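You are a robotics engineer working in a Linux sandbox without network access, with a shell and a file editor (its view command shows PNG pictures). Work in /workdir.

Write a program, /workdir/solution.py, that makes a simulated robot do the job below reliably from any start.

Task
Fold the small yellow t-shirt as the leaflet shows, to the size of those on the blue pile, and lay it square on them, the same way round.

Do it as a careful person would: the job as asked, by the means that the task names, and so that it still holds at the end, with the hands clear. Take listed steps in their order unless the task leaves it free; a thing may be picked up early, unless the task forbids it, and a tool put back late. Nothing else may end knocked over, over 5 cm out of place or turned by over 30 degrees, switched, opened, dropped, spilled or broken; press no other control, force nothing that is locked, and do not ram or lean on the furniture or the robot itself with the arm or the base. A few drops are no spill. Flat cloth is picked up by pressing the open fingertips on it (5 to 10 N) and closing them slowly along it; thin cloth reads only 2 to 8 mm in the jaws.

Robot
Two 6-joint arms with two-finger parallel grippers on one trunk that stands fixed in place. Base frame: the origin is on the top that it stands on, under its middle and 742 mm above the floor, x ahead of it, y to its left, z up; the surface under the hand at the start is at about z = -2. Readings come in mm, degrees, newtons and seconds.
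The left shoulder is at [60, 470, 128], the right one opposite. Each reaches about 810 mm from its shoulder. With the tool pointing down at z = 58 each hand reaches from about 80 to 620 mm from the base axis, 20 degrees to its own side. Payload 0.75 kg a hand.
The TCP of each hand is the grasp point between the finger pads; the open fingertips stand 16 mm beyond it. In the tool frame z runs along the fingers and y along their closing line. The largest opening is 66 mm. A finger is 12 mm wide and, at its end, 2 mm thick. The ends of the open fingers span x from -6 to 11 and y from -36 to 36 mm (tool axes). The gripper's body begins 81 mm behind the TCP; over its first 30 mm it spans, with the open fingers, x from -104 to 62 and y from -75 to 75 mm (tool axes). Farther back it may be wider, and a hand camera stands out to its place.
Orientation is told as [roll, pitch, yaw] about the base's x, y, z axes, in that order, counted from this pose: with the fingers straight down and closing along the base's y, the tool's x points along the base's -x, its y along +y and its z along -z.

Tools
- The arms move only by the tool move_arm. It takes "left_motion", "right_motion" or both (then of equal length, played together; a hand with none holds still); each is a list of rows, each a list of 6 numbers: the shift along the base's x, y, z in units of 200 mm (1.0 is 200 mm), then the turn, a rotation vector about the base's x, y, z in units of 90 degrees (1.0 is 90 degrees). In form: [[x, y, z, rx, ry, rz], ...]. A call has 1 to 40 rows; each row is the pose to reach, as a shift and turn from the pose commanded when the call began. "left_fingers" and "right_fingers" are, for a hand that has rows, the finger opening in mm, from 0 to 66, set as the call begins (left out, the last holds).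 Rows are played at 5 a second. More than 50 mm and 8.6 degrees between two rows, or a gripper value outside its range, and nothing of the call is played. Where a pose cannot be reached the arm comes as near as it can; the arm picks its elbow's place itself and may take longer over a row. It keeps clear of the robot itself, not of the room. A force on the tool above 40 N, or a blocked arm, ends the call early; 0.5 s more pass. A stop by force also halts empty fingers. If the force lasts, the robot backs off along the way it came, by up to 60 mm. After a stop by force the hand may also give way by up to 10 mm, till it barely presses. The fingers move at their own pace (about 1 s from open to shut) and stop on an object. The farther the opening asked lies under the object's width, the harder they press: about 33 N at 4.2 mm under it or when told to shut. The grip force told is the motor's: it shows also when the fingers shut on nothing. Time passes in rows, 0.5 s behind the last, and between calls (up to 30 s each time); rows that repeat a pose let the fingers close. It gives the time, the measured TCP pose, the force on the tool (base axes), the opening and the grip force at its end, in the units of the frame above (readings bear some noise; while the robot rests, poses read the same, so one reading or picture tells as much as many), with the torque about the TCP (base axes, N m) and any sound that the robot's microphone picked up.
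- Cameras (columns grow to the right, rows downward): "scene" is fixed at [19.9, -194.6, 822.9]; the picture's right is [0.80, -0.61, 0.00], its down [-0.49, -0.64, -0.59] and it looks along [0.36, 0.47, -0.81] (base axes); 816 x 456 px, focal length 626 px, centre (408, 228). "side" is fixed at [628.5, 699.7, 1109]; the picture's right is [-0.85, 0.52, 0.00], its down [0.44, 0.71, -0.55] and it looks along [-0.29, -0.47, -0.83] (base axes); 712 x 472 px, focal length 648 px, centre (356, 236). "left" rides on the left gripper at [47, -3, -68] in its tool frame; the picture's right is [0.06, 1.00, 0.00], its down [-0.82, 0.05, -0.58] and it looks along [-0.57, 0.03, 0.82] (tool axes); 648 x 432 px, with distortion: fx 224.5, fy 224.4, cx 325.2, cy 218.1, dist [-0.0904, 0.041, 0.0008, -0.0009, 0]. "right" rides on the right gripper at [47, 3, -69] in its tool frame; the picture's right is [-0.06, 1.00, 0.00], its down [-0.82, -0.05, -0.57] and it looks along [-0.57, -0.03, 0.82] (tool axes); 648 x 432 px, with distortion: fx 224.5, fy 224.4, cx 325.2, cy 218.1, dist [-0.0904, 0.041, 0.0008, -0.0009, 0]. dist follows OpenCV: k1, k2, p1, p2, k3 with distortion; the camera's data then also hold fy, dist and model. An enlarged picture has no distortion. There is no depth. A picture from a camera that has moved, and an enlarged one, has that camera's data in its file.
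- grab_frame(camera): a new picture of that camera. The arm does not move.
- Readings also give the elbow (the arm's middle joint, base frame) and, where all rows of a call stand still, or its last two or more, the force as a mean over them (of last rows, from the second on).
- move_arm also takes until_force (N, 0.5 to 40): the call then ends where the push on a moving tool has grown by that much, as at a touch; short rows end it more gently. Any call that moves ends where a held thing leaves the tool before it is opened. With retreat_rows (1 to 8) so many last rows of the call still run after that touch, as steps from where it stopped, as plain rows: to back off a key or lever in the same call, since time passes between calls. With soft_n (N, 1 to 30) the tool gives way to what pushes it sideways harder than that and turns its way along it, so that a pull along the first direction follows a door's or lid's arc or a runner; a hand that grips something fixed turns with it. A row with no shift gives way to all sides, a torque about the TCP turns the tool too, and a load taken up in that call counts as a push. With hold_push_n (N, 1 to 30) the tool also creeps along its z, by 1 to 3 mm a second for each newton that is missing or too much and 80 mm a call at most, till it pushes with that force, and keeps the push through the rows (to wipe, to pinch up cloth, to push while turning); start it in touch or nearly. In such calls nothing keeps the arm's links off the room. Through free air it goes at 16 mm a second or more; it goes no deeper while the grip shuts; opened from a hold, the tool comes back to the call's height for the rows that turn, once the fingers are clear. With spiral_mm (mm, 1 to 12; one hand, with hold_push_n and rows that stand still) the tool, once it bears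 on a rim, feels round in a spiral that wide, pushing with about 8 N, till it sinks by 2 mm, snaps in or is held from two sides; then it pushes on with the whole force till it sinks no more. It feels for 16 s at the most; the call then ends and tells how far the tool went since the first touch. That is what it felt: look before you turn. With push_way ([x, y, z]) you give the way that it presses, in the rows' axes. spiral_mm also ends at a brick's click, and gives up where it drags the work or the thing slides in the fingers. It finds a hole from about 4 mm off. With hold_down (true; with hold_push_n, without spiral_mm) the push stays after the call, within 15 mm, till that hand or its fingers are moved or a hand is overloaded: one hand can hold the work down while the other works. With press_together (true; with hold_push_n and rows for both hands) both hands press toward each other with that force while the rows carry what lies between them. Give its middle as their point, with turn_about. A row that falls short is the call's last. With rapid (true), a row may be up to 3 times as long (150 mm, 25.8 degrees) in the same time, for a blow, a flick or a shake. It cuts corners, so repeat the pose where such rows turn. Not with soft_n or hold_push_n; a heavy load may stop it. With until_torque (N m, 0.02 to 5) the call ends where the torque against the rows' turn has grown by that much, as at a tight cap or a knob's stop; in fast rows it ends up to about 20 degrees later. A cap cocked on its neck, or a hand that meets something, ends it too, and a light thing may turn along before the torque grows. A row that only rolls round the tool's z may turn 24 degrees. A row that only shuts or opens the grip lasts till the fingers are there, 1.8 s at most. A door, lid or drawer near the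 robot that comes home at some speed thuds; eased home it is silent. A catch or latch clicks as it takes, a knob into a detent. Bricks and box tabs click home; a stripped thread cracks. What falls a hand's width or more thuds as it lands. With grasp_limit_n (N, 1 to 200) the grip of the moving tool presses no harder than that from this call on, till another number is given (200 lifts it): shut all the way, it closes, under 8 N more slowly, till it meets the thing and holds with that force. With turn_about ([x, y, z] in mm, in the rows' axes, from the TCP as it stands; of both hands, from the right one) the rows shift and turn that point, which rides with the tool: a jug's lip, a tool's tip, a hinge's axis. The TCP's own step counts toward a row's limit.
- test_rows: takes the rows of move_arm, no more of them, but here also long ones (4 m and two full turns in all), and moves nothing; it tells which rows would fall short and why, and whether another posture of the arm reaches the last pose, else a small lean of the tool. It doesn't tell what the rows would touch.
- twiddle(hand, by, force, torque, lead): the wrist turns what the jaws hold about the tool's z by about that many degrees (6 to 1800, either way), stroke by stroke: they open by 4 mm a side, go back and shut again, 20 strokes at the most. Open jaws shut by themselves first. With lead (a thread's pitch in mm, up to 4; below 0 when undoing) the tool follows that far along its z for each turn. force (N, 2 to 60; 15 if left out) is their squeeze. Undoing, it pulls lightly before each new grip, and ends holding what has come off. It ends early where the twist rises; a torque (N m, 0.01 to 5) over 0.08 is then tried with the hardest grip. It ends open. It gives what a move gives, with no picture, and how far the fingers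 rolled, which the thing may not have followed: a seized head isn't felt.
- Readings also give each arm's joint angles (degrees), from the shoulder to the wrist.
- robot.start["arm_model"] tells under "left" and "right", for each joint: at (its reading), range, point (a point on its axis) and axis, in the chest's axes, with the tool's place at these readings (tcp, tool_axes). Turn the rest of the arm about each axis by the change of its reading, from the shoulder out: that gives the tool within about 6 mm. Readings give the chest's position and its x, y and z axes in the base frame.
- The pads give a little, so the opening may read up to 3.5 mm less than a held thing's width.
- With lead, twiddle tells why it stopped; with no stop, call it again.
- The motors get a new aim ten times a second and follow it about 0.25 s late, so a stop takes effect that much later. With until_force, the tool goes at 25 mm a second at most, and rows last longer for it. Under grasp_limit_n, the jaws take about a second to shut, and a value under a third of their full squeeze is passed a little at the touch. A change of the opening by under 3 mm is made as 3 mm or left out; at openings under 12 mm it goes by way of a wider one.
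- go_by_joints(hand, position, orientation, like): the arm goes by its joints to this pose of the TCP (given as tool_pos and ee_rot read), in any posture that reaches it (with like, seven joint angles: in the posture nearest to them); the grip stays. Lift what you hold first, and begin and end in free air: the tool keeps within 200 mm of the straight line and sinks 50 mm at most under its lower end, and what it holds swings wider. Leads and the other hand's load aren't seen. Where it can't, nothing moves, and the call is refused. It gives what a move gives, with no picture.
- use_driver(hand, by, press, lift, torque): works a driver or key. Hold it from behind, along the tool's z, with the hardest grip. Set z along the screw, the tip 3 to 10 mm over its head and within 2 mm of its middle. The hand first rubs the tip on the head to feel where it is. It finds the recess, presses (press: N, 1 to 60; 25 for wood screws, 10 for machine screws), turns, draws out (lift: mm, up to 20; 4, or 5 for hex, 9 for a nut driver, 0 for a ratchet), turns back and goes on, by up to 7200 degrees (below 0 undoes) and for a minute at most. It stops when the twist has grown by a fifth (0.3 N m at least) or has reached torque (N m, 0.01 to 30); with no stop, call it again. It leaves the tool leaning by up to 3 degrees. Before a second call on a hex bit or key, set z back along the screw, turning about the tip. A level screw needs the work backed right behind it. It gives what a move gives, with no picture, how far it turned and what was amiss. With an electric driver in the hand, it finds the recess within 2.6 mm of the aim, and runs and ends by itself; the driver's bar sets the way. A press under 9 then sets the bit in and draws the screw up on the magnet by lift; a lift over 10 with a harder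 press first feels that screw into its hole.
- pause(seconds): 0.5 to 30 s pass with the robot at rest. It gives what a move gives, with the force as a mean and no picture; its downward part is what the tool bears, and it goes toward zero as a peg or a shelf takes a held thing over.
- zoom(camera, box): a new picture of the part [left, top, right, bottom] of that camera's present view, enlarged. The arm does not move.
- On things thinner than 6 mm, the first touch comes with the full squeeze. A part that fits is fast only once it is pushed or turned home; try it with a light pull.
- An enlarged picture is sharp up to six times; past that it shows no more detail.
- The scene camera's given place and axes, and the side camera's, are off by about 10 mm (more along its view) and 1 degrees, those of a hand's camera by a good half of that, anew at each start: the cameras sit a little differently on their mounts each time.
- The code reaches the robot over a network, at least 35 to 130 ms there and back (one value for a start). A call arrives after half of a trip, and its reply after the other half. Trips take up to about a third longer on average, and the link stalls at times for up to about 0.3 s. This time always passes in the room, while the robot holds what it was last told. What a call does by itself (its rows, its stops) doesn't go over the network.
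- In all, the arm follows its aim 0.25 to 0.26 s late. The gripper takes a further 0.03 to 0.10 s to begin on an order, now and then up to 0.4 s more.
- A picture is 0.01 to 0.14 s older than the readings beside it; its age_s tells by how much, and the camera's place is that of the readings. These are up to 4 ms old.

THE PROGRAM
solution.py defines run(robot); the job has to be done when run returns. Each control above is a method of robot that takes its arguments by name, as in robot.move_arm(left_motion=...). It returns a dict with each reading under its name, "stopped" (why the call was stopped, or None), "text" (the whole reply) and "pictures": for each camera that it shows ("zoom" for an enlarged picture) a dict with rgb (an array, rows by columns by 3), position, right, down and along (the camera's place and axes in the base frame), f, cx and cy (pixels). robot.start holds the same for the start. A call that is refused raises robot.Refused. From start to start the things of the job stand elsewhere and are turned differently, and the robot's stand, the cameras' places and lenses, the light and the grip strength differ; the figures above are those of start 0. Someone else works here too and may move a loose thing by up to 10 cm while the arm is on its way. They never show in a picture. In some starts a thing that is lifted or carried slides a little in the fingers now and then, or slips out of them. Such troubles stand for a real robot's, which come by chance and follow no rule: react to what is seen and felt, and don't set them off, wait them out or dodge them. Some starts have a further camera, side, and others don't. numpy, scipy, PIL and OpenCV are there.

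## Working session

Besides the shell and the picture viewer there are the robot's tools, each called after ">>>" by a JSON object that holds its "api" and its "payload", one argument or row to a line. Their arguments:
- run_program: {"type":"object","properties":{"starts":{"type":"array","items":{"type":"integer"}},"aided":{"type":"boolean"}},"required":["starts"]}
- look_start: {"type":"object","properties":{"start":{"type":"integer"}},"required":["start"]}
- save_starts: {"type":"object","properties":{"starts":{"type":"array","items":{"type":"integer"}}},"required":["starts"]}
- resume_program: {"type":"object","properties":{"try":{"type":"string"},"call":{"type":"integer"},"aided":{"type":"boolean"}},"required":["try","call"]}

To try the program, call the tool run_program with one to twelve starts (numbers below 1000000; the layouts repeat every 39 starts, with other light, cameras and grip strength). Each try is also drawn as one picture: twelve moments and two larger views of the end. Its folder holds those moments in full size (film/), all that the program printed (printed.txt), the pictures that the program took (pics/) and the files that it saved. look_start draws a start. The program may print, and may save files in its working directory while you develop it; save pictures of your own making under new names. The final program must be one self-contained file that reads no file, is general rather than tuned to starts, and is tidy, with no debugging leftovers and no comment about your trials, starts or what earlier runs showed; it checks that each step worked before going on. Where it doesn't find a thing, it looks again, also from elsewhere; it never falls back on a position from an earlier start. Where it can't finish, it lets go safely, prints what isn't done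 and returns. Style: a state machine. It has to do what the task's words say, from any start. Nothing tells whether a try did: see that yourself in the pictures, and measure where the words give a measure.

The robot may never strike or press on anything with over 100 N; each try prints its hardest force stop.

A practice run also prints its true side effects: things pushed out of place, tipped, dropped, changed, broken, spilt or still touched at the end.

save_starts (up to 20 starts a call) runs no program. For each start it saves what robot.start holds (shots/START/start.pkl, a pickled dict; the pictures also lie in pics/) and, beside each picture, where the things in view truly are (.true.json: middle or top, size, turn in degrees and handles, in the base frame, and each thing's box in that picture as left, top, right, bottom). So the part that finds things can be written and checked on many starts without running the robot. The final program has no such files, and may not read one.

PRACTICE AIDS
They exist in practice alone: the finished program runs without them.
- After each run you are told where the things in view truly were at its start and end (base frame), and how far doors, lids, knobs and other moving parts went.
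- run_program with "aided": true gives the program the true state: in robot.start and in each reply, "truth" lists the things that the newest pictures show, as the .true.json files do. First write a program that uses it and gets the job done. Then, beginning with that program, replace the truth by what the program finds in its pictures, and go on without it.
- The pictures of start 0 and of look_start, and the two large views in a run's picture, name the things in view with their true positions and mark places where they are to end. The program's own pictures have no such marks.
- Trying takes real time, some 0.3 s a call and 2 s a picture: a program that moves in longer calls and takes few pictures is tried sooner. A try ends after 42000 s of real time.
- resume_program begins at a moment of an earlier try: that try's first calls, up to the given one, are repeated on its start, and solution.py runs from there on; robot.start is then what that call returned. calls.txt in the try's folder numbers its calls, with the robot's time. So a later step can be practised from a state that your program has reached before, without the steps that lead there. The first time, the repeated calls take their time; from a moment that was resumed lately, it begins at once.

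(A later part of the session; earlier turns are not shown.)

View /workdir/v/a.png

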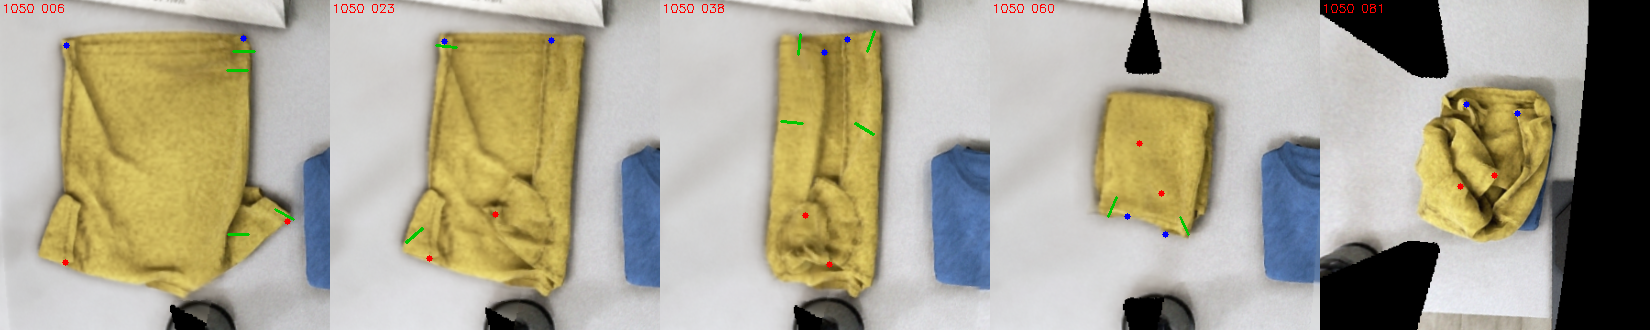

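```bash
cd /workdir && ls && wc -l src/*.py && cat src/80_job.py
```

```text
crop.py
dev.py
ed.py
exp
fake.py
fk.sh
geo.py
mk.sh
mont.py
pick.py
pics
rowm.py
runs
sh.sh
shots
solution.py
src
src_014
start0
summ.py
tr.py
v
   61 src/10_head.py
   88 src/20_kin.py
  123 src/30_view.py
  135 src/40_calib.py
  159 src/45_plan.py
   84 src/50_arms.py
  125 src/60_cloth.py
   75 src/65_room.py
  162 src/70_hands.py
  100 src/75_places.py
  598 src/80_job.py
 1710 total

# ---------------------------------------------------------------- the job

# The left hand's poses for the first look (the right's are mirrored): place, yaw, lean and its bearing.
FIRST_LOOKS = [((230, 250, 380), 0, 0, 0), ((290, 230, 330), 70, 10, 0), ((185, 235, 330), -60, 3, 0),
               ((220, 170, 280), -110, 10, 0), ((200, 200, 300), 0, 18, 90), ((170, 190, 280), 110, 10, 0),
               ((200, 190, 200), 30, 20, 0), ((230, 190, 300), 0, -12, 0)]
MOST_ROUNDS = 12

Sight = namedtuple("Sight", "cloth image views")
Grasp = namedtuple("Grasp", "point ridge")

# Laying the shirt down with two hands: the fingers' opening for the pinch, the widest gap between the
# hands, how far the shirt hangs down, how much of it is trailed out flat, and the fingers' lean at the end.
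Lay = namedtuple("Lay", "opening gap hang trail lean")
SPREAD, FLAT = Lay(36, 470, 310, 310, 0.0), Lay(32, 298, 410, 415, 0.4)

# A fold: the fingers' opening, the arc's rise as a share of its radius, the length that the round
# crease takes up, and the height at which the fingers let go.
Fold = namedtuple("Fold", "opening rise allowance height")


def first_possible(attempt, options):
    """What the attempt gives for the first of the options that the arms can do."""
    for option in options:
        try:
            return attempt(option)
        except NoWay:
            continue
    raise NoWay("the arms can do it in none of the ways")


def abreast(middle, across, gap, z, ridges, strict, lean=(0.0, 0.0)):
    """Stops for two hands that hold an edge between them; across is the bearing from right to left."""
    return {hand: Stop(at_height(middle + SIDE[hand] * gap / 2 * heading(across), z),
                       ridges[hand] + across, strict, False, lean) for hand in HANDS}


def by_hand(stops):
    return {hand: [pair[hand] for pair in stops] for hand in stops[0]}


def leftward(v):
    """The bearing of the line from the right hand to the left, counted so that it passes through +y."""
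    return np.pi / 2 + wrap(bearing(v) - np.pi / 2)


class Job:
    """The state machine. Each state is a method that does one step, checks it and names the next state."""

    def __init__(self, robot):
        self.robot, self.hands = robot, Hands(robot)
        self.planner, self.arms = self.hands.planner, self.hands.arms
        self.leaflet = self.leaflet_home = self.pile = self.sight = self.hem = None
        self.pile_top, self.far_edge, self.rounds = 0.0, 600.0, 0
        self.room, self.places = None, {}
        self.last_held, self.last_lay, self.tail, self.folded = [], None, None, []
        self.undone = "the shirt is not spread out"

    def run(self):
        state = self.look_around
        while state:
            try:
                state = state()
            except (Trouble, self.robot.Refused) as trouble:
                state = self.recover(state, trouble)

    # ------------------------------------------------------------ getting to know the table

    def look_from(self, looks, take):
        views = []
        for point, yaw, lean, toward in looks:
            ways = {}
            for hand in HANDS:
                place = np.multiply(point, [1, SIDE[hand], 1])
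                outward = azimuth(hand, place)
                axes = tool_axes(outward + SIDE[hand] * yaw * DEG, lean * DEG, outward + SIDE[hand] * toward * DEG)
                ways[hand] = [inverse(hand, place, axes)]
            self.hands.go(ways, OPEN, step=80)
            views += [take(hand) for hand in HANDS]
        return views

    def look_around(self):
        """Calibrates the hands' cameras, and finds the leaflet, the pile and the table."""
        hands = self.hands
        views = self.look_from(FIRST_LOOKS, self.arms.view)
        for hand in HANDS:
            own = [view for view in views if view.hand == hand]
            hands.fingers[hand], hands.white[hand] = finger_mask(own), table_white(own)
            for view in own:
                view.clear, view.white = ~grown(hands.fingers[hand], 3), hands.white[hand]
        errors, points = calibrate(views, hands.fingers)
        if len(points) < 50:
            raise Trouble("the pictures do not agree")
        self.arms.errors = errors
        for view in views:
            view.correct(errors[view.hand])
        self.pile = find_pile(views, 30.0)
        self.pile_top = self.pile and height_of(self.pile, points)
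        if self.pile_top is None:
            raise Trouble("the pile is not found")
        self.set_leaflet(find_leaflet(points, 0.0))
        self.look_at_pile()
        self.feel_table(is_yellow(mosaic(views, ROOM, 10.0)))
        self.set_leaflet(find_leaflet(points, self.planner.table))
        if self.leaflet is None:
            self.far_edge = find_far_edge(views, self.planner.table)
        return self.make_room

    def set_leaflet(self, frame):
        """Without a leaflet ahead, the hands keep out of the unseen room behind the robot."""
        self.leaflet = frame
        self.planner.things["leaflet"] = (leaflet_box(frame, self.planner.table) if frame else
                                          Box(np.array([-300, 0, 120]), np.eye(3), (200, 400, 150)))

    def look_at_pile(self):
        for _ in range(3):
            view = self.view_of_pile()
            pile = find_pile([view], self.pile_top) or find_pile(self.look_from(FIRST_LOOKS[:4], self.hands.view),
                                                                 self.pile_top)
            if pile is None:
                continue
            moved, self.pile = norm(pile.frame.origin - self.pile.frame.origin), pile
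            self.planner.things["pile"] = pile_box(pile, self.planner.table, self.pile_top + 5)
            if moved < 25 and pile.dent < 15:
                return
        raise Trouble("the pile is not found")

    def view_of_pile(self):
        middle = at_height(self.pile.frame.place((self.pile.length / 2, 0)), self.pile_top)
        nearer = "left" if middle[1] > 0 else "right"

        def view(option):
            hand, distance, quarters = option
            posture = looking(hand, middle, distance, self.pile.frame.angle + quarters * np.pi / 2)
            if self.planner.clearance(hand, body(hand, posture, OPEN)) < 15:
                raise NoWay("no room for the camera")
            self.hands.travel({hand: [posture], OTHER[hand]: [parked(OTHER[hand])]}, OPEN)
            return self.hands.view(hand)

        return first_possible(view, itertools.product((nearer, OTHER[nearer]), (400, 360, 320), (1, -1, 0, 2)))

    def feel_table(self, shirt):
        """Each hand touches the bare table at a free spot."""
        room = Places(self.planner, 370)
        free = np.minimum.reduce([room.tall, room.low + 30, ROOM.cell * ndimage.distance_transform_edt(~shirt) + 30])
        ways = {}
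        for hand in HANDS:
            score = np.minimum(free, 90) - 0.1 * norm(ROOM.xy - [260, SIDE[hand] * 190])
            spot = ROOM.xy.reshape(-1, 2)[np.argmax(score - 100 * (SIDE[hand] * ROOM.xy[..., 1] < 110))]
            ways[hand] = [Stop(at_height(spot, 8.0), azimuth(hand, spot), 1.0, True)]
        self.hands.press({hand: path[0] for hand, path in self.hands.plan_anew(ways, 30)[0].items()}, 30)
        self.hands.level = {hand: self.hands.tips(hand)[2] for hand in HANDS}
        self.planner.table = np.mean(list(self.hands.level.values()))
        self.hands.nudge(dict.fromkeys(HANDS, 80 * UP))

    def choose_places(self):
        self.room = Places(self.planner, self.far_edge)
        collar_far = self.pile.frame.along[0] < 0
        self.places = {"rope": self.room.for_rope(), "spread": self.room.for_spread(collar_far),
                       "flat": self.room.for_flat(collar_far)}

    def make_room(self):
        """Sets the leaflet back for the time being if the shirt could not lie flat before it."""
        self.choose_places()
        if self.leaflet:
            now, back = self.leaflet, Frame((520, self.leaflet.origin[1]), 0.0)
            self.set_leaflet(back)
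            gain = self.places["flat"][0].cost - Places(self.planner, self.far_edge).for_flat(False)[0].cost
            self.set_leaflet(now)
            if gain > 0.8:
                self.leaflet_home = self.leaflet_home or now
                self.slide_leaflet(back)
                self.choose_places()
        return self.assess

    def look_at_leaflet(self):
        """The pictures tell its sideways place poorly, so there the hands' feel counts unless it is far off."""
        views = []
        for looks in ([FIRST_LOOKS[4], FIRST_LOOKS[6], FIRST_LOOKS[7]], FIRST_LOOKS[:3]):
            views += self.look_from(looks, self.hands.view)
            frame = find_leaflet(points_in_space(views), self.planner.table)
            if frame:
                sideways = frame.local(self.leaflet.origin)[1]
                return self.set_leaflet(Frame(frame.place((0, sideways * (abs(sideways) < 55))), frame.angle))
        raise Trouble("the leaflet is not found")

    def slide_leaflet(self, goal):
        """Takes the leaflet by its two side edges and slides it there, or as far as it goes lightly."""
        frames = [Frame(x[:2], x[2]) for x in np.linspace([*self.leaflet.origin, self.leaflet.angle],
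                                                          [*goal.origin, goal.angle], 5)]

        def way(hand, dip, skew, roll):
            finger = turn([0, 0, SIDE[hand] * skew]) @ [0, -SIDE[hand] * np.cos(dip), -np.sin(dip)]
            side = roll * unit(np.cross([1, 0, 0], finger))
            tool = np.column_stack([side, np.cross(finger, side), finger])
            path = []
            for frame, back in [(frames[0], 95), *((frame, 0) for frame in frames), (frames[-1], 70)]:
                card = spin(2, frame.angle) @ spin(1, CARD_LEAN)
                point = card @ ([0, SIDE[hand] * (CARD_HALF_WIDTH - 32), 105] - back * finger)
                path.append(inverse(hand, at_height(frame.origin, self.planner.table) + point, card @ tool))
            path = np.array(path)
            gap = self.planner.clearance(hand, body(hand, path[:1], 50)).min()
            return (min(joint_room(path).min(), 0.2) - 0.3 * skew - 0.02 * max(0, 10 - gap)
                    - 0.1 * abs(np.diff(path, axis=0)).max()), path

        paths = {hand: max((way(hand, dip * DEG, skew * DEG, roll) for dip in (22, 32) for skew in (0, 8, 16, 24)
                            for roll in (1, -1)), key=lambda found: found[0])[1] for hand in HANDS}
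        paths = {hand: np.clip(path, JOINT_LOW, JOINT_HIGH) for hand, path in paths.items()}
        self.hands.travel({hand: [shifted(hand, path[0], [-90, 0, 70]), path[0]] for hand, path in paths.items()}, 56)
        try:
            self.hands.go({hand: path[1:2] for hand, path in paths.items()}, step=20)
            self.hands.nudge(dict.fromkeys(HANDS, 0), 0, grasp_limit_n=14)
            held = self.leaflet.local(self.hands.middle())
            self.hands.go({hand: path[2:-1] for hand, path in paths.items()}, step=20, until_force=13)
            angle = bearing(self.hands.tips("left") - self.hands.tips("right")) - np.pi / 2
            self.set_leaflet(Frame(Frame(self.hands.middle(), angle).place(-held), angle))
        finally:
            self.hands.nudge(dict.fromkeys(HANDS, 0), 50, grasp_limit_n=200)
            self.hands.go({hand: [shifted(hand, self.arms.joints(hand), extra - 75 * self.arms.aim(hand)[1][:, 2])
                                  for extra in ([0, 0, 0], [-100, 0, 80])] for hand in HANDS})
        self.hands.travel({hand: [parked(hand)] for hand in HANDS}, OPEN)
        self.look_at_leaflet()

    # ------------------------------------------------------------ spreading the shirt out

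    def look(self, height=4.0):
        """The shirt from above, looked for farther afield if it is not in the middle."""
        views, aside = [], -40 * np.sign(self.pile.frame.origin[1])
        for x, y in ((245, 155), (330, 400), (180, 170)):
            self.hands.travel({hand: [looking(hand, np.array([x, aside + SIDE[hand] * y, 0]), 450,
                                              -SIDE[hand] * np.pi / 2)] for hand in HANDS}, OPEN)
            views += [self.hands.view(hand) for hand in HANDS]
            mask, seen = self.shirt_in(views, self.planner.table + height)
            if mask.sum() > 4000 and ((grown(mask, 3) & ~seen).sum() < 50 or len(views) == 6):
                self.sight = Sight(Outline(MAP, mask), mosaic(views, MAP, self.planner.table + height), views)
                return self.sight.cloth
        raise Trouble("the shirt is not found")

    def shirt_in(self, views, z):
        """The cells of the map that are yellow in all the views that show them well, and those shown."""
        mask, seen = True, False
        for view in views:
            image, clear = view.colours(MAP, z)
            clear &= unit(view.position - at_height(MAP.xy, z))[..., 2] > 0.62
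            mask, seen = mask & (is_yellow(image) | ~clear), seen | clear
        if self.leaflet:
            u, v = np.moveaxis(self.leaflet.local(MAP.xy), -1, 0)
            mask &= (u < 70) | (abs(v) > 1.3 * CARD_HALF_WIDTH)
        return grown(ndimage.binary_fill_holes(grown(largest_part(grown(mask & seen, -1)), 7)), -6), seen

    def print_shows(self, below=np.inf):
        """Whether the print on the chest shows, no farther from the hem than this."""
        inner = grown(self.sight.cloth.mask, -4) & (self.hem.local(MAP.xy)[..., 0] < below)
        foreign = ~is_yellow(self.sight.image) & (self.sight.image[..., 2] > 0.22)
        return grown(inner & foreign, -1).sum() > 25

    def assess(self):
        """Looks at how the shirt lies and chooses the step that opens it further."""
        self.rounds += 1
        if self.rounds > MOST_ROUNDS:
            return self.finish
        self.undone, self.folded = "the shirt is not spread out", []
        cloth = self.look()
        self.hem, likeness = find_hem(cloth)
        if likeness < 0.77 or cloth.area < 85000:
            return self.spread_by_ends if self.far_pairs() else self.string_out
        length = self.hem.local(cloth.rim)[:, 0].max()
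        if self.print_shows(length - 40):
            return self.turn_over
        if self.lies_flat():
            return self.fold_side
        facing = self.hem.along @ self.places["flat"][0].frame.along > 0.2
        return self.lay_by_hem if facing and self.last_lay is not FLAT else self.spread_by_sleeves

    def lies_flat(self):
        cloth = self.sight.cloth
        u, v = self.hem.local(cloth.rim).T
< truncated lines 314-368 >
...ight"

        def plan(option):
            grasp, hand, place = option
            down = self.on_cloth(hand, grasp, 0.5)
            above = down.point + 70 * UP
            stops = [down, Stop(above, grasp.ridge, 0.5), *self.rope_stops(hand, above, grasp.ridge, place)]
            return self.hands.plan_anew({hand: stops}, 36)[0]

        paths = first_possible(plan, itertools.product(grasps, (first, OTHER[first]), self.places["rope"][:3]))
        self.hands.go(self.pinch(paths, 36), step=70)
        self.hands.let_go(paths)
        return self.assess

    def string_out(self):
        """Takes the corner that sticks out most, or that hung lowest, so that an end of the shirt comes out."""
        cloth = self.sight.cloth
        tips = sorted(cloth.tips(), key=lambda tip: self.crowded(self.corner(tip[0]).point) + (
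            50 * tip[1] - norm(tip[0] - cloth.core()) if self.tail is None else 300 * tip[1] + norm(tip[0] - self.tail)))
        return self.hang_from([self.corner(tip) for tip, _ in tips])

    def turn_over(self):
        """Takes the sleeve next to the pile over to the other side, which turns the shirt face down."""
        return self.hang_from([self.sleeve_tips()["left" if self.pile.frame.origin[1] > 0 else "right"]])

    def lay_stops(self, place, ridges, gap, lay):
        """Lowers the hanging shirt so that it trails behind the hands and ends flat at the place."""
        flat = max(24, lay.hang - lay.trail + 20)
        track = [(lay.trail + 12, lay.hang + 25), *np.linspace((lay.trail, lay.hang - 20), (38, flat), 9), (8, 9)]
        return [abreast(place.frame.place((u, 0)), leftward(place.left * place.frame.across), gap,
                        self.planner.table + z, ridges, 0.1 if z > 150 else 1.0, lay.lean * place.frame.along * (z < 150))
                for u, z in track]

    def plan_lift(self, grasps, place, gap, lay, lean=(0.0, 0.0)):
        """Plans the whole of picking up two corners, drawing them apart and laying the shirt at the place."""
        line = grasps["left"].point - grasps["right"].point
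        start = np.r_[grasps["right"].point + line / 2, leftward(line), min(gap, norm(line)), 70]
        end = np.r_[place.frame.place((lay.trail + 12, 0)), leftward(place.left * place.frame.across), gap, lay.hang + 25]
        ridges = {hand: grasps[hand].ridge - start[2] for hand in HANDS}
        shares = np.linspace(0, 1, 7)[:, None] ** [1.6, 1.6, 1.3, 1, 0.8]
        stops = [{hand: self.on_cloth(hand, grasps[hand], 1.0, lean) for hand in HANDS}]
        stops += [abreast(x[:2], *x[2:], ridges, 0.1) for x in start + shares * (end - start)]
        stops += self.lay_stops(place, ridges, lay.gap, lay)
        paths = self.hands.plan_anew(by_hand(stops), lay.opening)[0]
        return {hand: path[:9] for hand, path in paths.items()}, ridges, place

    def lay_down(self, place, ridges, gap, lay):
        stops = self.lay_stops(place, ridges, gap, lay)
        self.hands.go(self.hands.plan_on(by_hand(stops)), step=60)
        self.hands.settle({hand: stop.point for hand, stop in stops[-1].items()})
        self.last_held = [self.hands.tips(hand)[:2] for hand in HANDS]
        self.last_lay, self.tail = lay, place.frame.place((lay.trail + 100, 0))
        self.hands.let_go(HANDS)
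        return self.assess

    def spread_by_ends(self):
        return self.spread(self.far_pairs()[:4])

    def spread_by_sleeves(self):
        return self.spread([self.sleeve_tips()])

    def spread(self, pairs):
        """Hangs the shirt between the first of these pairs of corners in reach and lays it down broadside."""
        def plan(option):
            grasps, place = option
            return self.plan_lift(grasps, place, min(norm(grasps["left"].point - grasps["right"].point) - 15, 420), SPREAD)

        try:
            paths, ridges, place = first_possible(plan, itertools.product(pairs, self.places["spread"][:4]))
        except NoWay:
            return self.string_out
        paths = self.pinch(paths, SPREAD.opening)
        self.hands.go({hand: [*path[:-1], 0.85 * path[-2] + 0.15 * path[-1]] for hand, path in paths.items()}, step=70)
        self.hands.draw_apart({hand: path[-1] for hand, path in paths.items()})
        return self.lay_down(place, ridges, min(self.hands.gap() + 2, SPREAD.gap), SPREAD)

    def lay_by_hem(self):
        """Hangs the shirt from the hem's corners and lays it flat, the same side up."""
        cloth, hem, grasps = self.sight.cloth, self.hem, {}
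        for hand in HANDS:
            side = SIDE[hand] * np.sign(hem.across[1])
            outward = unit(side * hem.across - hem.along)
            corner = cloth.farthest(outward, hem.place((0, side * HALF_HEM)), 45)
            grasps[hand] = Grasp(corner - self.HEM_INSET * outward, hem.angle + side * self.HEM_SLANT)
        try:
            paths, ridges, place = first_possible(
                lambda place: self.plan_lift(grasps, place, FLAT.gap - 20, FLAT, self.HEM_LEAN * hem.along), self.places["flat"][:5])
        except NoWay:
            return self.spread_by_sleeves
        paths = self.pinch(paths, FLAT.opening)
        gap = min(self.hands.gap() + 12, FLAT.gap)
        self.hands.go({hand: path[:-1] for hand, path in paths.items()}, step=70)
        return self.lay_down(place, ridges, gap, FLAT)

    # ------------------------------------------------------------ folding

    def arc(self, hand, start, crease, fold, ridge):
        """Stops that take a pinched edge over the crease."""
        u, v = crease.local(start)
        end, level = -u - fold.allowance, self.hands.level[hand]
        return [Stop(at_height(crease.place(((u + end) / 2 - (end - u) / 2 * np.cos(angle), v)),
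                               level + fold.height * angle / np.pi - fold.rise * u * np.sin(angle)),
                     ridge, 1.0, False, 0.4 * np.cos(angle) * crease.along) for angle in between(0, np.pi, 8)]

    def share_out(self, points, way, opening):
        """Joint paths for the easiest way to share out these points among the hands."""
        plans = []
        for hands in itertools.permutations(HANDS, len(points)):
            try:
                plans.append(self.hands.plan_anew({hand: way(hand, point) for hand, point in zip(hands, points)}, opening))
            except NoWay:
                continue
        if not plans:
            raise NoWay("the hands cannot get at the shirt where it lies")
        return min(plans, key=lambda plan: plan[1])[0]

    def fold_over(self, points, crease, fold):
        hands, ridge = self.hands, crease.angle + np.pi / 2
        paths = self.share_out(points, lambda hand, point: [
            self.on_cloth(hand, Grasp(point, ridge)), *self.arc(hand, point, crease, fold, ridge)], fold.opening)
        self.pinch(paths, fold.opening)
        ways = {hand: self.arc(hand, hands.tips(hand), crease, fold, hands.ridge(hand)) for hand in paths}
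        hands.go(hands.plan_on(ways), step=35)
        hands.settle({hand: way[-1].point for hand, way in ways.items()})
        hands.let_go(paths, 22)

    def slide(self, points, frame, goal):
        """Presses the fingertips on these points of the frame and slides the shirt till the frame is at the goal."""
        paths = self.share_out(points, lambda hand, point: [
            self.on_cloth(hand, Grasp(x[:2], x[2]), 0.1)
            for x in np.linspace([*frame.place(point), frame.angle], [*goal.place(point), goal.angle], 3)], 24)
        self.hands.wipe(paths, 24)

    def cuff(self, side):
        """Where to pinch the sleeve's end, clear of the things around it."""
        cloth = self.sight.cloth
        u, v = self.hem.local(cloth.rim).T
        room = ROOM.sample(np.minimum(self.room.tall, self.room.low + 10), cloth.rim)
        return cloth.inside(cloth.rim[np.argmax(np.minimum(side * v, 215) - 0.3 * abs(u - 325)
                                                - 1.5 * np.maximum(0, 22 - room))], 10)

    def fold_side(self):
        """Folds one side in by the hem's corner and the cuff, beginning with the side next to the pile."""
        self.undone = "the sides are not folded in"
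        cloth, hem = self.sight.cloth, self.hem
        side = -self.folded[0] if self.folded else np.sign(hem.local(self.pile.frame.origin)[1])
        self.fold_over([cloth.inside(hem.place((28, side * HALF_HEM)), 8), self.cuff(side)],
                       Frame(hem.place((0, side * self.pile.width / 2)), hem.angle - side * np.pi / 2), self.SIDE_FOLD)
        self.folded.append(side)
        return self.check_side if len(self.folded) == 2 else self.draw_nearer

    def draw_nearer(self):
        """Slides the shirt toward its first crease, so that both hands reach the other side."""
        side = self.folded[0]
        goal = self.room.nearer(self.hem, side, self.hem.local(self.cuff(-side)))
        if norm(goal.origin - self.hem.origin) > 5:
            self.slide([(50, side * 55), (320, side * 55)], self.hem, goal)
            self.hem = goal
        return self.check_side

    def check_side(self):
        """Finds the first crease anew, since the shirt is measured from it."""
        cloth, first, half = self.look(7), self.folded[0], self.pile.width / 2
        rim = np.r_[along_polyline([(20, first * half), (340, first * half)], 10), along_polyline([(0, -70), (0, 70)], 16)]
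        self.hem, depths = cloth.fit(self.hem, rim)
        if np.median(abs(depths)) > 6:
            raise Trouble("the side did not fold straight")
        return self.fold_hem if len(self.folded) == 2 else self.fold_side

    def fold_hem(self):
        self.undone = "the hem is not folded up"
        cloth = self.sight.cloth
        strip = self.strip = fit_block(cloth, self.hem.angle)
        crease = Frame(strip.frame.place((strip.length - self.pile.length + self.SHORTER, 0)), strip.frame.angle)
        self.fold_over([cloth.inside(strip.frame.place((0, side * 62)), 9) for side in (1, -1)], crease, self.HEM_FOLD)
        self.hem = crease
        return self.draw_clear

    def draw_clear(self):
        """Slides the packet to where the hands have room at its collar end."""
        goal = self.room.clear_of_things(self.hem, self.pile.length)
        if norm(goal.origin - self.hem.origin) > 5:
            self.slide([(45, 62), (45, -62)], self.hem, goal)
        return self.carry_to_pile

    def carry_stops(self, packet, grips, across):
        """Stops that take all layers at the shoulders, hang the packet up and lay it on the pile the other side up."""
        pile, top, frame = self.pile.frame, self.pile_top, packet.frame
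        left = np.sign(frame.across[1])
        first, last = leftward(left * frame.across), leftward(-left * pile.across)
        gap, off, hang = across[0] - across[1], left * np.mean(across), frame.local(np.mean(grips, 0))[0]
        ridges, tilt = dict.fromkeys(HANDS, 0.0), self.TILT
        stops = [{hand: Stop(at_height(grip, self.hands.level[hand] + self.CARRY_OPENING / 2 * np.sin(tilt)), first,
                             3.0, False, -tilt * frame.along, 20.0) for hand, grip in zip(HANDS, grips)}]
        high = top + hang + 40
        for share in (0.15, 0.45, 0.75, 1):
            stops.append(abreast(frame.place((hang - 0.7 * hang * share ** 1.5, off)), first, gap, high * share,
                                 ridges, 0.5, -0.5 * (1 - share) * frame.along))
        begin, end = frame.place((0.3 * hang, off)), pile.place((self.TOUCH, -off))
        for x in between([*begin, first], [*end, last], 5):
            clear_of_mast = np.sqrt(max(0, 1 - (x[1] / 210) ** 2)) * 150
            stops.append(abreast(np.array([max(x[0], clear_of_mast or x[0]), x[1]]), x[2], gap, high, ridges, 0.5))
        for share in np.linspace(0, 1, 8):
            u, z = self.TOUCH + (hang - self.TOUCH) * share, top + 20 + (hang - 20 - self.SINK) * (1 - share ** 1.25)
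            stops.append(abreast(pile.place((u, -off)), last, gap, z, ridges, 1.0, -0.6 * share * pile.along))
        return stops

    def carry_to_pile(self):
        """Hangs the packet from its collar end, which keeps its folds shut, and lays it on the pile."""
        self.undone = "the shirt is not on the pile"
        self.look_at_pile()
        hands, cloth = self.hands, self.look(10)
        packet = self.packet = fit_block(cloth, self.hem.angle)
        u, v = packet.frame.local(cloth.rim).T

        def plan(across):
            grips = [packet.frame.place((u[abs(v - place) < 5].max() - self.CARRY_INSET, place))
                     for place in np.sign(packet.frame.across[1]) * np.array(across)]
            stops = self.carry_stops(packet, grips, across)
            return stops, hands.plan_anew(by_hand(stops), self.CARRY_OPENING)[0]

        stops, paths = first_possible(plan, [(64, -64), (69, -69), (40, -70), (70, -40)])
        paths = hands.pinch(paths, self.CARRY_OPENING, dict.fromkeys(HANDS, -packet.frame.along))
        hands.go({hand: path[:2] for hand, path in paths.items()})
        self.snap()
        hands.go({hand: path[2:9] for hand, path in paths.items()})
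        self.snap()
        hands.go({hand: path[9:] for hand, path in paths.items()}, step=30)
        hands.settle({hand: stop.point for hand, stop in stops[-1].items()})
        hands.let_go(HANDS, 40)
        return self.check_pile

    def check_pile(self):
        views = [self.view_of_pile()]
        z = self.pile_top + 14
        self.sight = Sight(Outline(MAP, self.shirt_in(views, z)[0]), mosaic(views, MAP, z), views)
        self.packet = fit_block(self.sight.cloth, self.pile.frame.angle)
        return self.finish

    # ------------------------------------------------------------ ending

    def recover(self, state, trouble):
        """Puts down whatever is held and gets the hands clear, so that the job can go on from a new look."""
        print("%s: %s" % (state.__name__, str(trouble)[:60]))
        hands = self.hands
        try:
            holders = sorted((hand for hand in hands.holding if self.arms.opening(hand) >= 0.5),
                             key=lambda hand: SIDE[hand] * self.pile.frame.origin[1])[:1]
            hands.holding = set(holders)
            hands.let_go([hand for hand in HANDS if hand not in holders])
            for hand in holders:
                hands.travel({OTHER[hand]: [parked(OTHER[hand])]})
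                hands.go(first_possible(lambda place: hands.plan_on(
                    {hand: self.rope_stops(hand, hands.tips(hand) + 30 * UP, 0.0, place)}), self.places["rope"][:4]), step=70)
                hands.let_go([hand])
        except (Trouble, self.robot.Refused):
            hands.holding = set()
            self.arms.play({hand: [shifted(hand, self.arms.joints(hand), 40 * UP)] for hand in HANDS}, 30)
        return self.assess if self.places else None

    def finish(self):
        if self.leaflet_home:
            self.look_at_leaflet()
            self.slide_leaflet(self.leaflet_home)
        self.hands.travel({hand: [parked(hand)] for hand in HANDS}, OPEN)
```

```bash
cd /workdir && cat src/70_hands.py exp/par.py exp/rest.py exp/r2.py
```

```text
# ---------------------------------------------------------------- what the hands can do

def shifted(hand, q, shift):
    point, axes = forward(hand, q)
    return np.clip(inverse(hand, point + shift, axes), JOINT_LOW, JOINT_HIGH)


def parked(hand):
    return inverse(hand, np.array([280, SIDE[hand] * 420, 260.0]), tool_axes(-SIDE[hand] * 0.3))


def looking(hand, target, distance, yaw):
    """Joints with which the hand's camera has the target in the middle of its clear view."""
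    for lean in sorted(np.arange(-30, 60, 3) * DEG, key=abs):
        axes = tool_axes(yaw, lean, azimuth(hand, target))
        q = inverse(hand, target - axes @ ([47, 0, -84] + distance * np.array([-0.14, 0, 0.99])), axes)
        if joint_room(q) > 0.08:
            return q
    raise NoWay("the camera cannot be brought there")


def give(hand, point):
    """How far the soft arm has to aim beyond a surface to press on it with about 8 N."""
    return norm(point[:2] - SHOULDER[hand][:2]) / 48


def between(first, last, count):
    return np.linspace(first, last, count + 1)[1:]


class Hands:
    """Travels, looks, pinches cloth, carries it and lets it go."""

    def __init__(self, robot):
        self.arms, self.planner = Arms(robot), Planner()
        self.holding, self.level, self.fingers, self.white = set(), {}, {}, {}

    def joints(self):
        return {hand: self.arms.joints(hand) for hand in HANDS}

    def tips(self, hand):
        return self.arms.pose(hand)[0]

    def ridge(self, hand):
        """The bearing of the ridge of cloth between the jaws."""
        return bearing(self.arms.aim(hand)[1][:, 1]) - np.pi / 2

    def go(self, paths, fingers=None, **options):
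        """Plays joint paths; returns whether they ended at the force asked for."""
        fault = self.arms.play(paths, fingers, **options)
        if fault and ("until_force" not in options or "left the tool" in fault or "reach" in fault):
            raise Trouble(fault)
        for hand in self.holding:
            if self.arms.opening(hand) < 0.5:
                raise Trouble("the %s hand holds nothing" % hand)
        return bool(fault)

    def nudge(self, shifts, fingers=None, **options):
        return self.go({hand: [shifted(hand, self.arms.joints(hand), shift)]
                        for hand, shift in shifts.items()}, fingers, **options)

    def travel(self, ways, fingers=None):
        """Takes empty hands through free air to the first joints of their ways, and on along these."""
        start = self.joints()
        paths = self.planner.free_way(start, {**start, **{hand: way[0] for hand, way in ways.items()}})
        self.go({hand: [*paths[hand][1:], *way[1:]] for hand, way in ways.items()}, fingers, step=90)

    def plan_on(self, ways):
        now = self.joints()
        return self.planner.plan(ways, now, {hand: now[hand] for hand in HANDS if hand not in ways})[0]

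    def plan_anew(self, ways, opening):
        return self.planner.plan(ways, {}, {hand: parked(hand) for hand in HANDS if hand not in ways}, opening)

    def view(self, hand):
        view = self.arms.view(hand)
        view.clear, view.white = ~grown(self.fingers[hand], 4), self.white[hand]
        return view

    def hover(self, postures, opening):
        """Brings hands above these postures, parks an idle one, and gives what each lags by."""
        ways = {hand: [parked(hand)] * 2 for hand in HANDS if hand not in self.holding}
        ways.update({hand: [shifted(hand, q, height * UP) for height in (80, 35)] for hand, q in postures.items()})
        self.travel(ways, dict.fromkeys(postures, opening))
        return {hand: (forward(hand, q)[0] - self.tips(hand)) * [1, 1, 0] for hand, q in postures.items()}

    def press(self, postures, opening):
        """Sets the open fingertips down at these postures till they press with 5 N or a little more."""
        lag = self.hover(postures, opening)
        depth = {hand: give(hand, self.tips(hand)) for hand in postures}
        self.go({hand: [shifted(hand, q, lag[hand] + z * UP) for z in (18, 8, 2, -0.6 * depth[hand])]
                 for hand, q in postures.items()})
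        for _ in range(12):
            light = [hand for hand in postures if self.arms.force(hand)[2] < 5]
            if not light:
                return
            self.nudge({hand: -(1 + 0.3 * depth[hand]) * UP for hand in light})
        raise Trouble("the fingers feel nothing under them")

    def pinch(self, paths, opening, inward):
        """Pinches up cloth at the beginning of the paths, or farther inward; gives the rest of the paths."""
        empty = list(paths)
        for deeper in (0, 11, 24):
            self.press({hand: shifted(hand, paths[hand][0], at_height(deeper * inward[hand], 0.0))
                        for hand in empty}, opening)
            slopes = {hand: abs(self.arms.aim(hand)[1][2, 1]) for hand in empty}
            if max(slopes.values()) > 0.1:
                for share in (0.65, 0.3):
                    self.nudge({hand: -0.35 * opening / 2 * slope * UP for hand, slope in slopes.items()}, share * opening)
            if self.arms.play({hand: [self.arms.joints(hand)] for hand in empty}, 0, hold_push_n=5):
                self.nudge(dict.fromkeys(empty, 0), 0)
            else:
                for hand in empty:
                    self.arms.pressed(hand, give(hand, self.tips(hand)))
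            self.holding |= {hand for hand in empty if self.arms.opening(hand) >= 0.7}
            empty = [hand for hand in empty if hand not in self.holding]
            if not empty:
                return {hand: path[1:] for hand, path in paths.items()}
            self.nudge(dict.fromkeys(empty, 45 * UP))
        self.nudge(dict.fromkeys(paths, 15 * UP))
        self.let_go(paths)
        raise Trouble("the pinch caught nothing")

    def wipe(self, paths, opening):
        """Presses the fingertips down and keeps them pressed along the paths."""
        self.press({hand: path[0] for hand, path in paths.items()}, opening)
        beyond = {hand: self.arms.aim(hand)[0] - forward(hand, path[0])[0] for hand, path in paths.items()}
        self.go({hand: [shifted(hand, q, beyond[hand]) for q in path[1:]] for hand, path in paths.items()},
                step=14, hold_push_n=3)
        for hand in paths:
            self.arms.pressed(hand, 0.7 * give(hand, self.tips(hand)))
        self.nudge(dict.fromkeys(paths, 60 * UP))

    def settle(self, goals):
        """Makes up for what the soft arms have fallen short of these places by."""
        misses = {hand: (goal - self.tips(hand)) * [1, 1, 0.6] for hand, goal in goals.items()}
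        if max(map(norm, misses.values())) > 3:
            self.nudge(misses)

    def let_go(self, hands, opening=30.0):
        self.holding -= set(hands)
        self.nudge(dict.fromkeys(hands, 0), opening)
        self.go({hand: [shifted(hand, self.arms.joints(hand), rise * UP - 6 * self.arms.aim(hand)[1][:, 2])
                        for rise in (15, 60)] for hand in hands})

    def middle(self):
        return (self.tips("left") + self.tips("right"))[:2] / 2

    def gap(self):
        return norm((self.tips("left") - self.tips("right"))[:2])

    def draw_apart(self, postures):
        """Goes toward these postures till the cloth between the hands is taut."""
        for _ in range(3):
            if not self.go({hand: [q] for hand, q in postures.items()}, step=12, until_force=5.5):
                return
            apart = unit(self.tips("left") - self.tips("right"))
            self.nudge({hand: SIDE[hand] * 6 * apart for hand in HANDS})
            if (self.arms.force("right") - self.arms.force("left")) @ apart > 9:
                return


class Par(Job):
    SIDE_FOLD=Fold(34,.9,6,16); HEM_FOLD=Fold(32,.75,14,28); SHORTER=0; TILT=.3; CARRY_OPENING=56; CARRY_INSET=17; TOUCH=5; SINK=5
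    HEM_INSET=11; HEM_SLANT=np.pi/4; HEM_LEAN=.4
    def snap(s):
        s.robot.grab_frame(camera='scene'); [s.hands.view(h) for h in HANDS]; s.robot.shirt()
    def blk(s,name,b,ref=None):
        note('BLOCK',name,b.frame.origin if ref is None else ref.local(b.frame.origin),round(wrap(b.frame.angle-(ref.angle if ref else 0))/DEG,1),np.array(b[1:]))
    def fold_hem(s):
        try: return Job.fold_hem(s)
        finally: s.blk('strip',s.strip)
    def slide(s,p,f,g):
        note('NOTE slide',f.origin,round(f.angle/DEG),'to',g.origin,round(g.angle/DEG)); Job.slide(s,p,f,g)
    def check_pile(s):
        s.blk('packet',s.packet)
        try: n=Job.check_pile(s)
        finally: s.show(s.sight.image)
        s.blk('laid',s.packet,s.pile.frame); s.blk('pile',s.pile); return n
import re as _re
def restore(s,run):
    d='/workdir/runs/'+run; cal=_pk.load(open(d+'/cal.pkl','rb')); s.arms.errors,s.hands.white,s.hands.fingers=cal[:3]
    t=[l for l in open(d+'/notes.txt') if l.startswith('places')][-1].replace('np.float64','').replace('None','0 0 0'); x=[float(v) for v in _re.findall(r'-?\d+\.?\d*',t[t.index('level'):])]
    s.hands.level=dict(left=x[0],right=x[1]); s.planner.table=(x[0]+x[1])/2
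    s.pile=Block(Frame(np.array(x[2:4])-x[5]/2*heading(x[4]*DEG),x[4]*DEG),*x[5:9]); s.pile_top=x[9]; s.planner.things['pile']=pile_box(s.pile,s.planner.table,s.pile_top+5)
    s.set_leaflet(Frame(x[10:12],x[12]*DEG) if x[10] else None); s.far_edge=600 if x[10] else 440; s.choose_places()
    for h in HANDS:
        p,A=s.arms.command[h]; s.arms.command[h]=p+6*UP,A

class Par(Job):
    SIDE_FOLD=Fold(34,.9,6,16); HEM_FOLD=Fold(32,.75,14,28); SHORTER=0; TILT=.3; CARRY_OPENING=56; CARRY_INSET=17; TOUCH=5; SINK=5
    HEM_INSET=11; HEM_SLANT=np.pi/4; HEM_LEAN=.4
    def snap(s):
        s.robot.grab_frame(camera='scene'); [s.hands.view(h) for h in HANDS]; s.robot.shirt()
    def blk(s,name,b,ref=None):
        note('BLOCK',name,b.frame.origin if ref is None else ref.local(b.frame.origin),round(wrap(b.frame.angle-(ref.angle if ref else 0))/DEG,1),np.array(b[1:]))
    def fold_hem(s):
        try: return Job.fold_hem(s)
        finally: s.blk('strip',s.strip)
    def slide(s,p,f,g):
        note('NOTE slide',f.origin,round(f.angle/DEG),'to',g.origin,round(g.angle/DEG)); Job.slide(s,p,f,g)
    def check_pile(s):
        s.blk('packet',s.packet)
        try: n=Job.check_pile(s)
        finally: s.show(s.sight.image)
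        s.blk('laid',s.packet,s.pile.frame); s.blk('pile',s.pile); return n
import re as _re
def restore(s,run):
    d='/workdir/runs/'+run; cal=_pk.load(open(d+'/cal.pkl','rb')); s.arms.errors,s.hands.white,s.hands.fingers=cal[:3]
    t=[l for l in open(d+'/notes.txt') if l.startswith('places')][-1].replace('np.float64','').replace('None','0 0 0'); x=[float(v) for v in _re.findall(r'-?\d+\.?\d*',t[t.index('level'):])]
    s.hands.level=dict(left=x[0],right=x[1]); s.planner.table=(x[0]+x[1])/2
    s.pile=Block(Frame(np.array(x[2:4])-x[5]/2*heading(x[4]*DEG),x[4]*DEG),*x[5:9]); s.pile_top=x[9]; s.planner.things['pile']=pile_box(s.pile,s.planner.table,s.pile_top+5)
    s.set_leaflet(Frame(x[10:12],x[12]*DEG) if x[10] else None); s.far_edge=600 if x[10] else 440; s.choose_places()
    for h in HANDS:
        p,A=s.arms.command[h]; s.arms.command[h]=p+6*UP,A
class Dev(Par):
    def run(s):
        if _os.path.exists('/tmp/fakeflag') and '/tmp/f_' in _os.getcwd(): return Job.run(s)
        restore(s,'010_start%d'%START); s.hem=find_hem(s.look())[0]; st=s.fold_side
        while st!=s.finish: note('NOTE',st.__name__); st=st()
```

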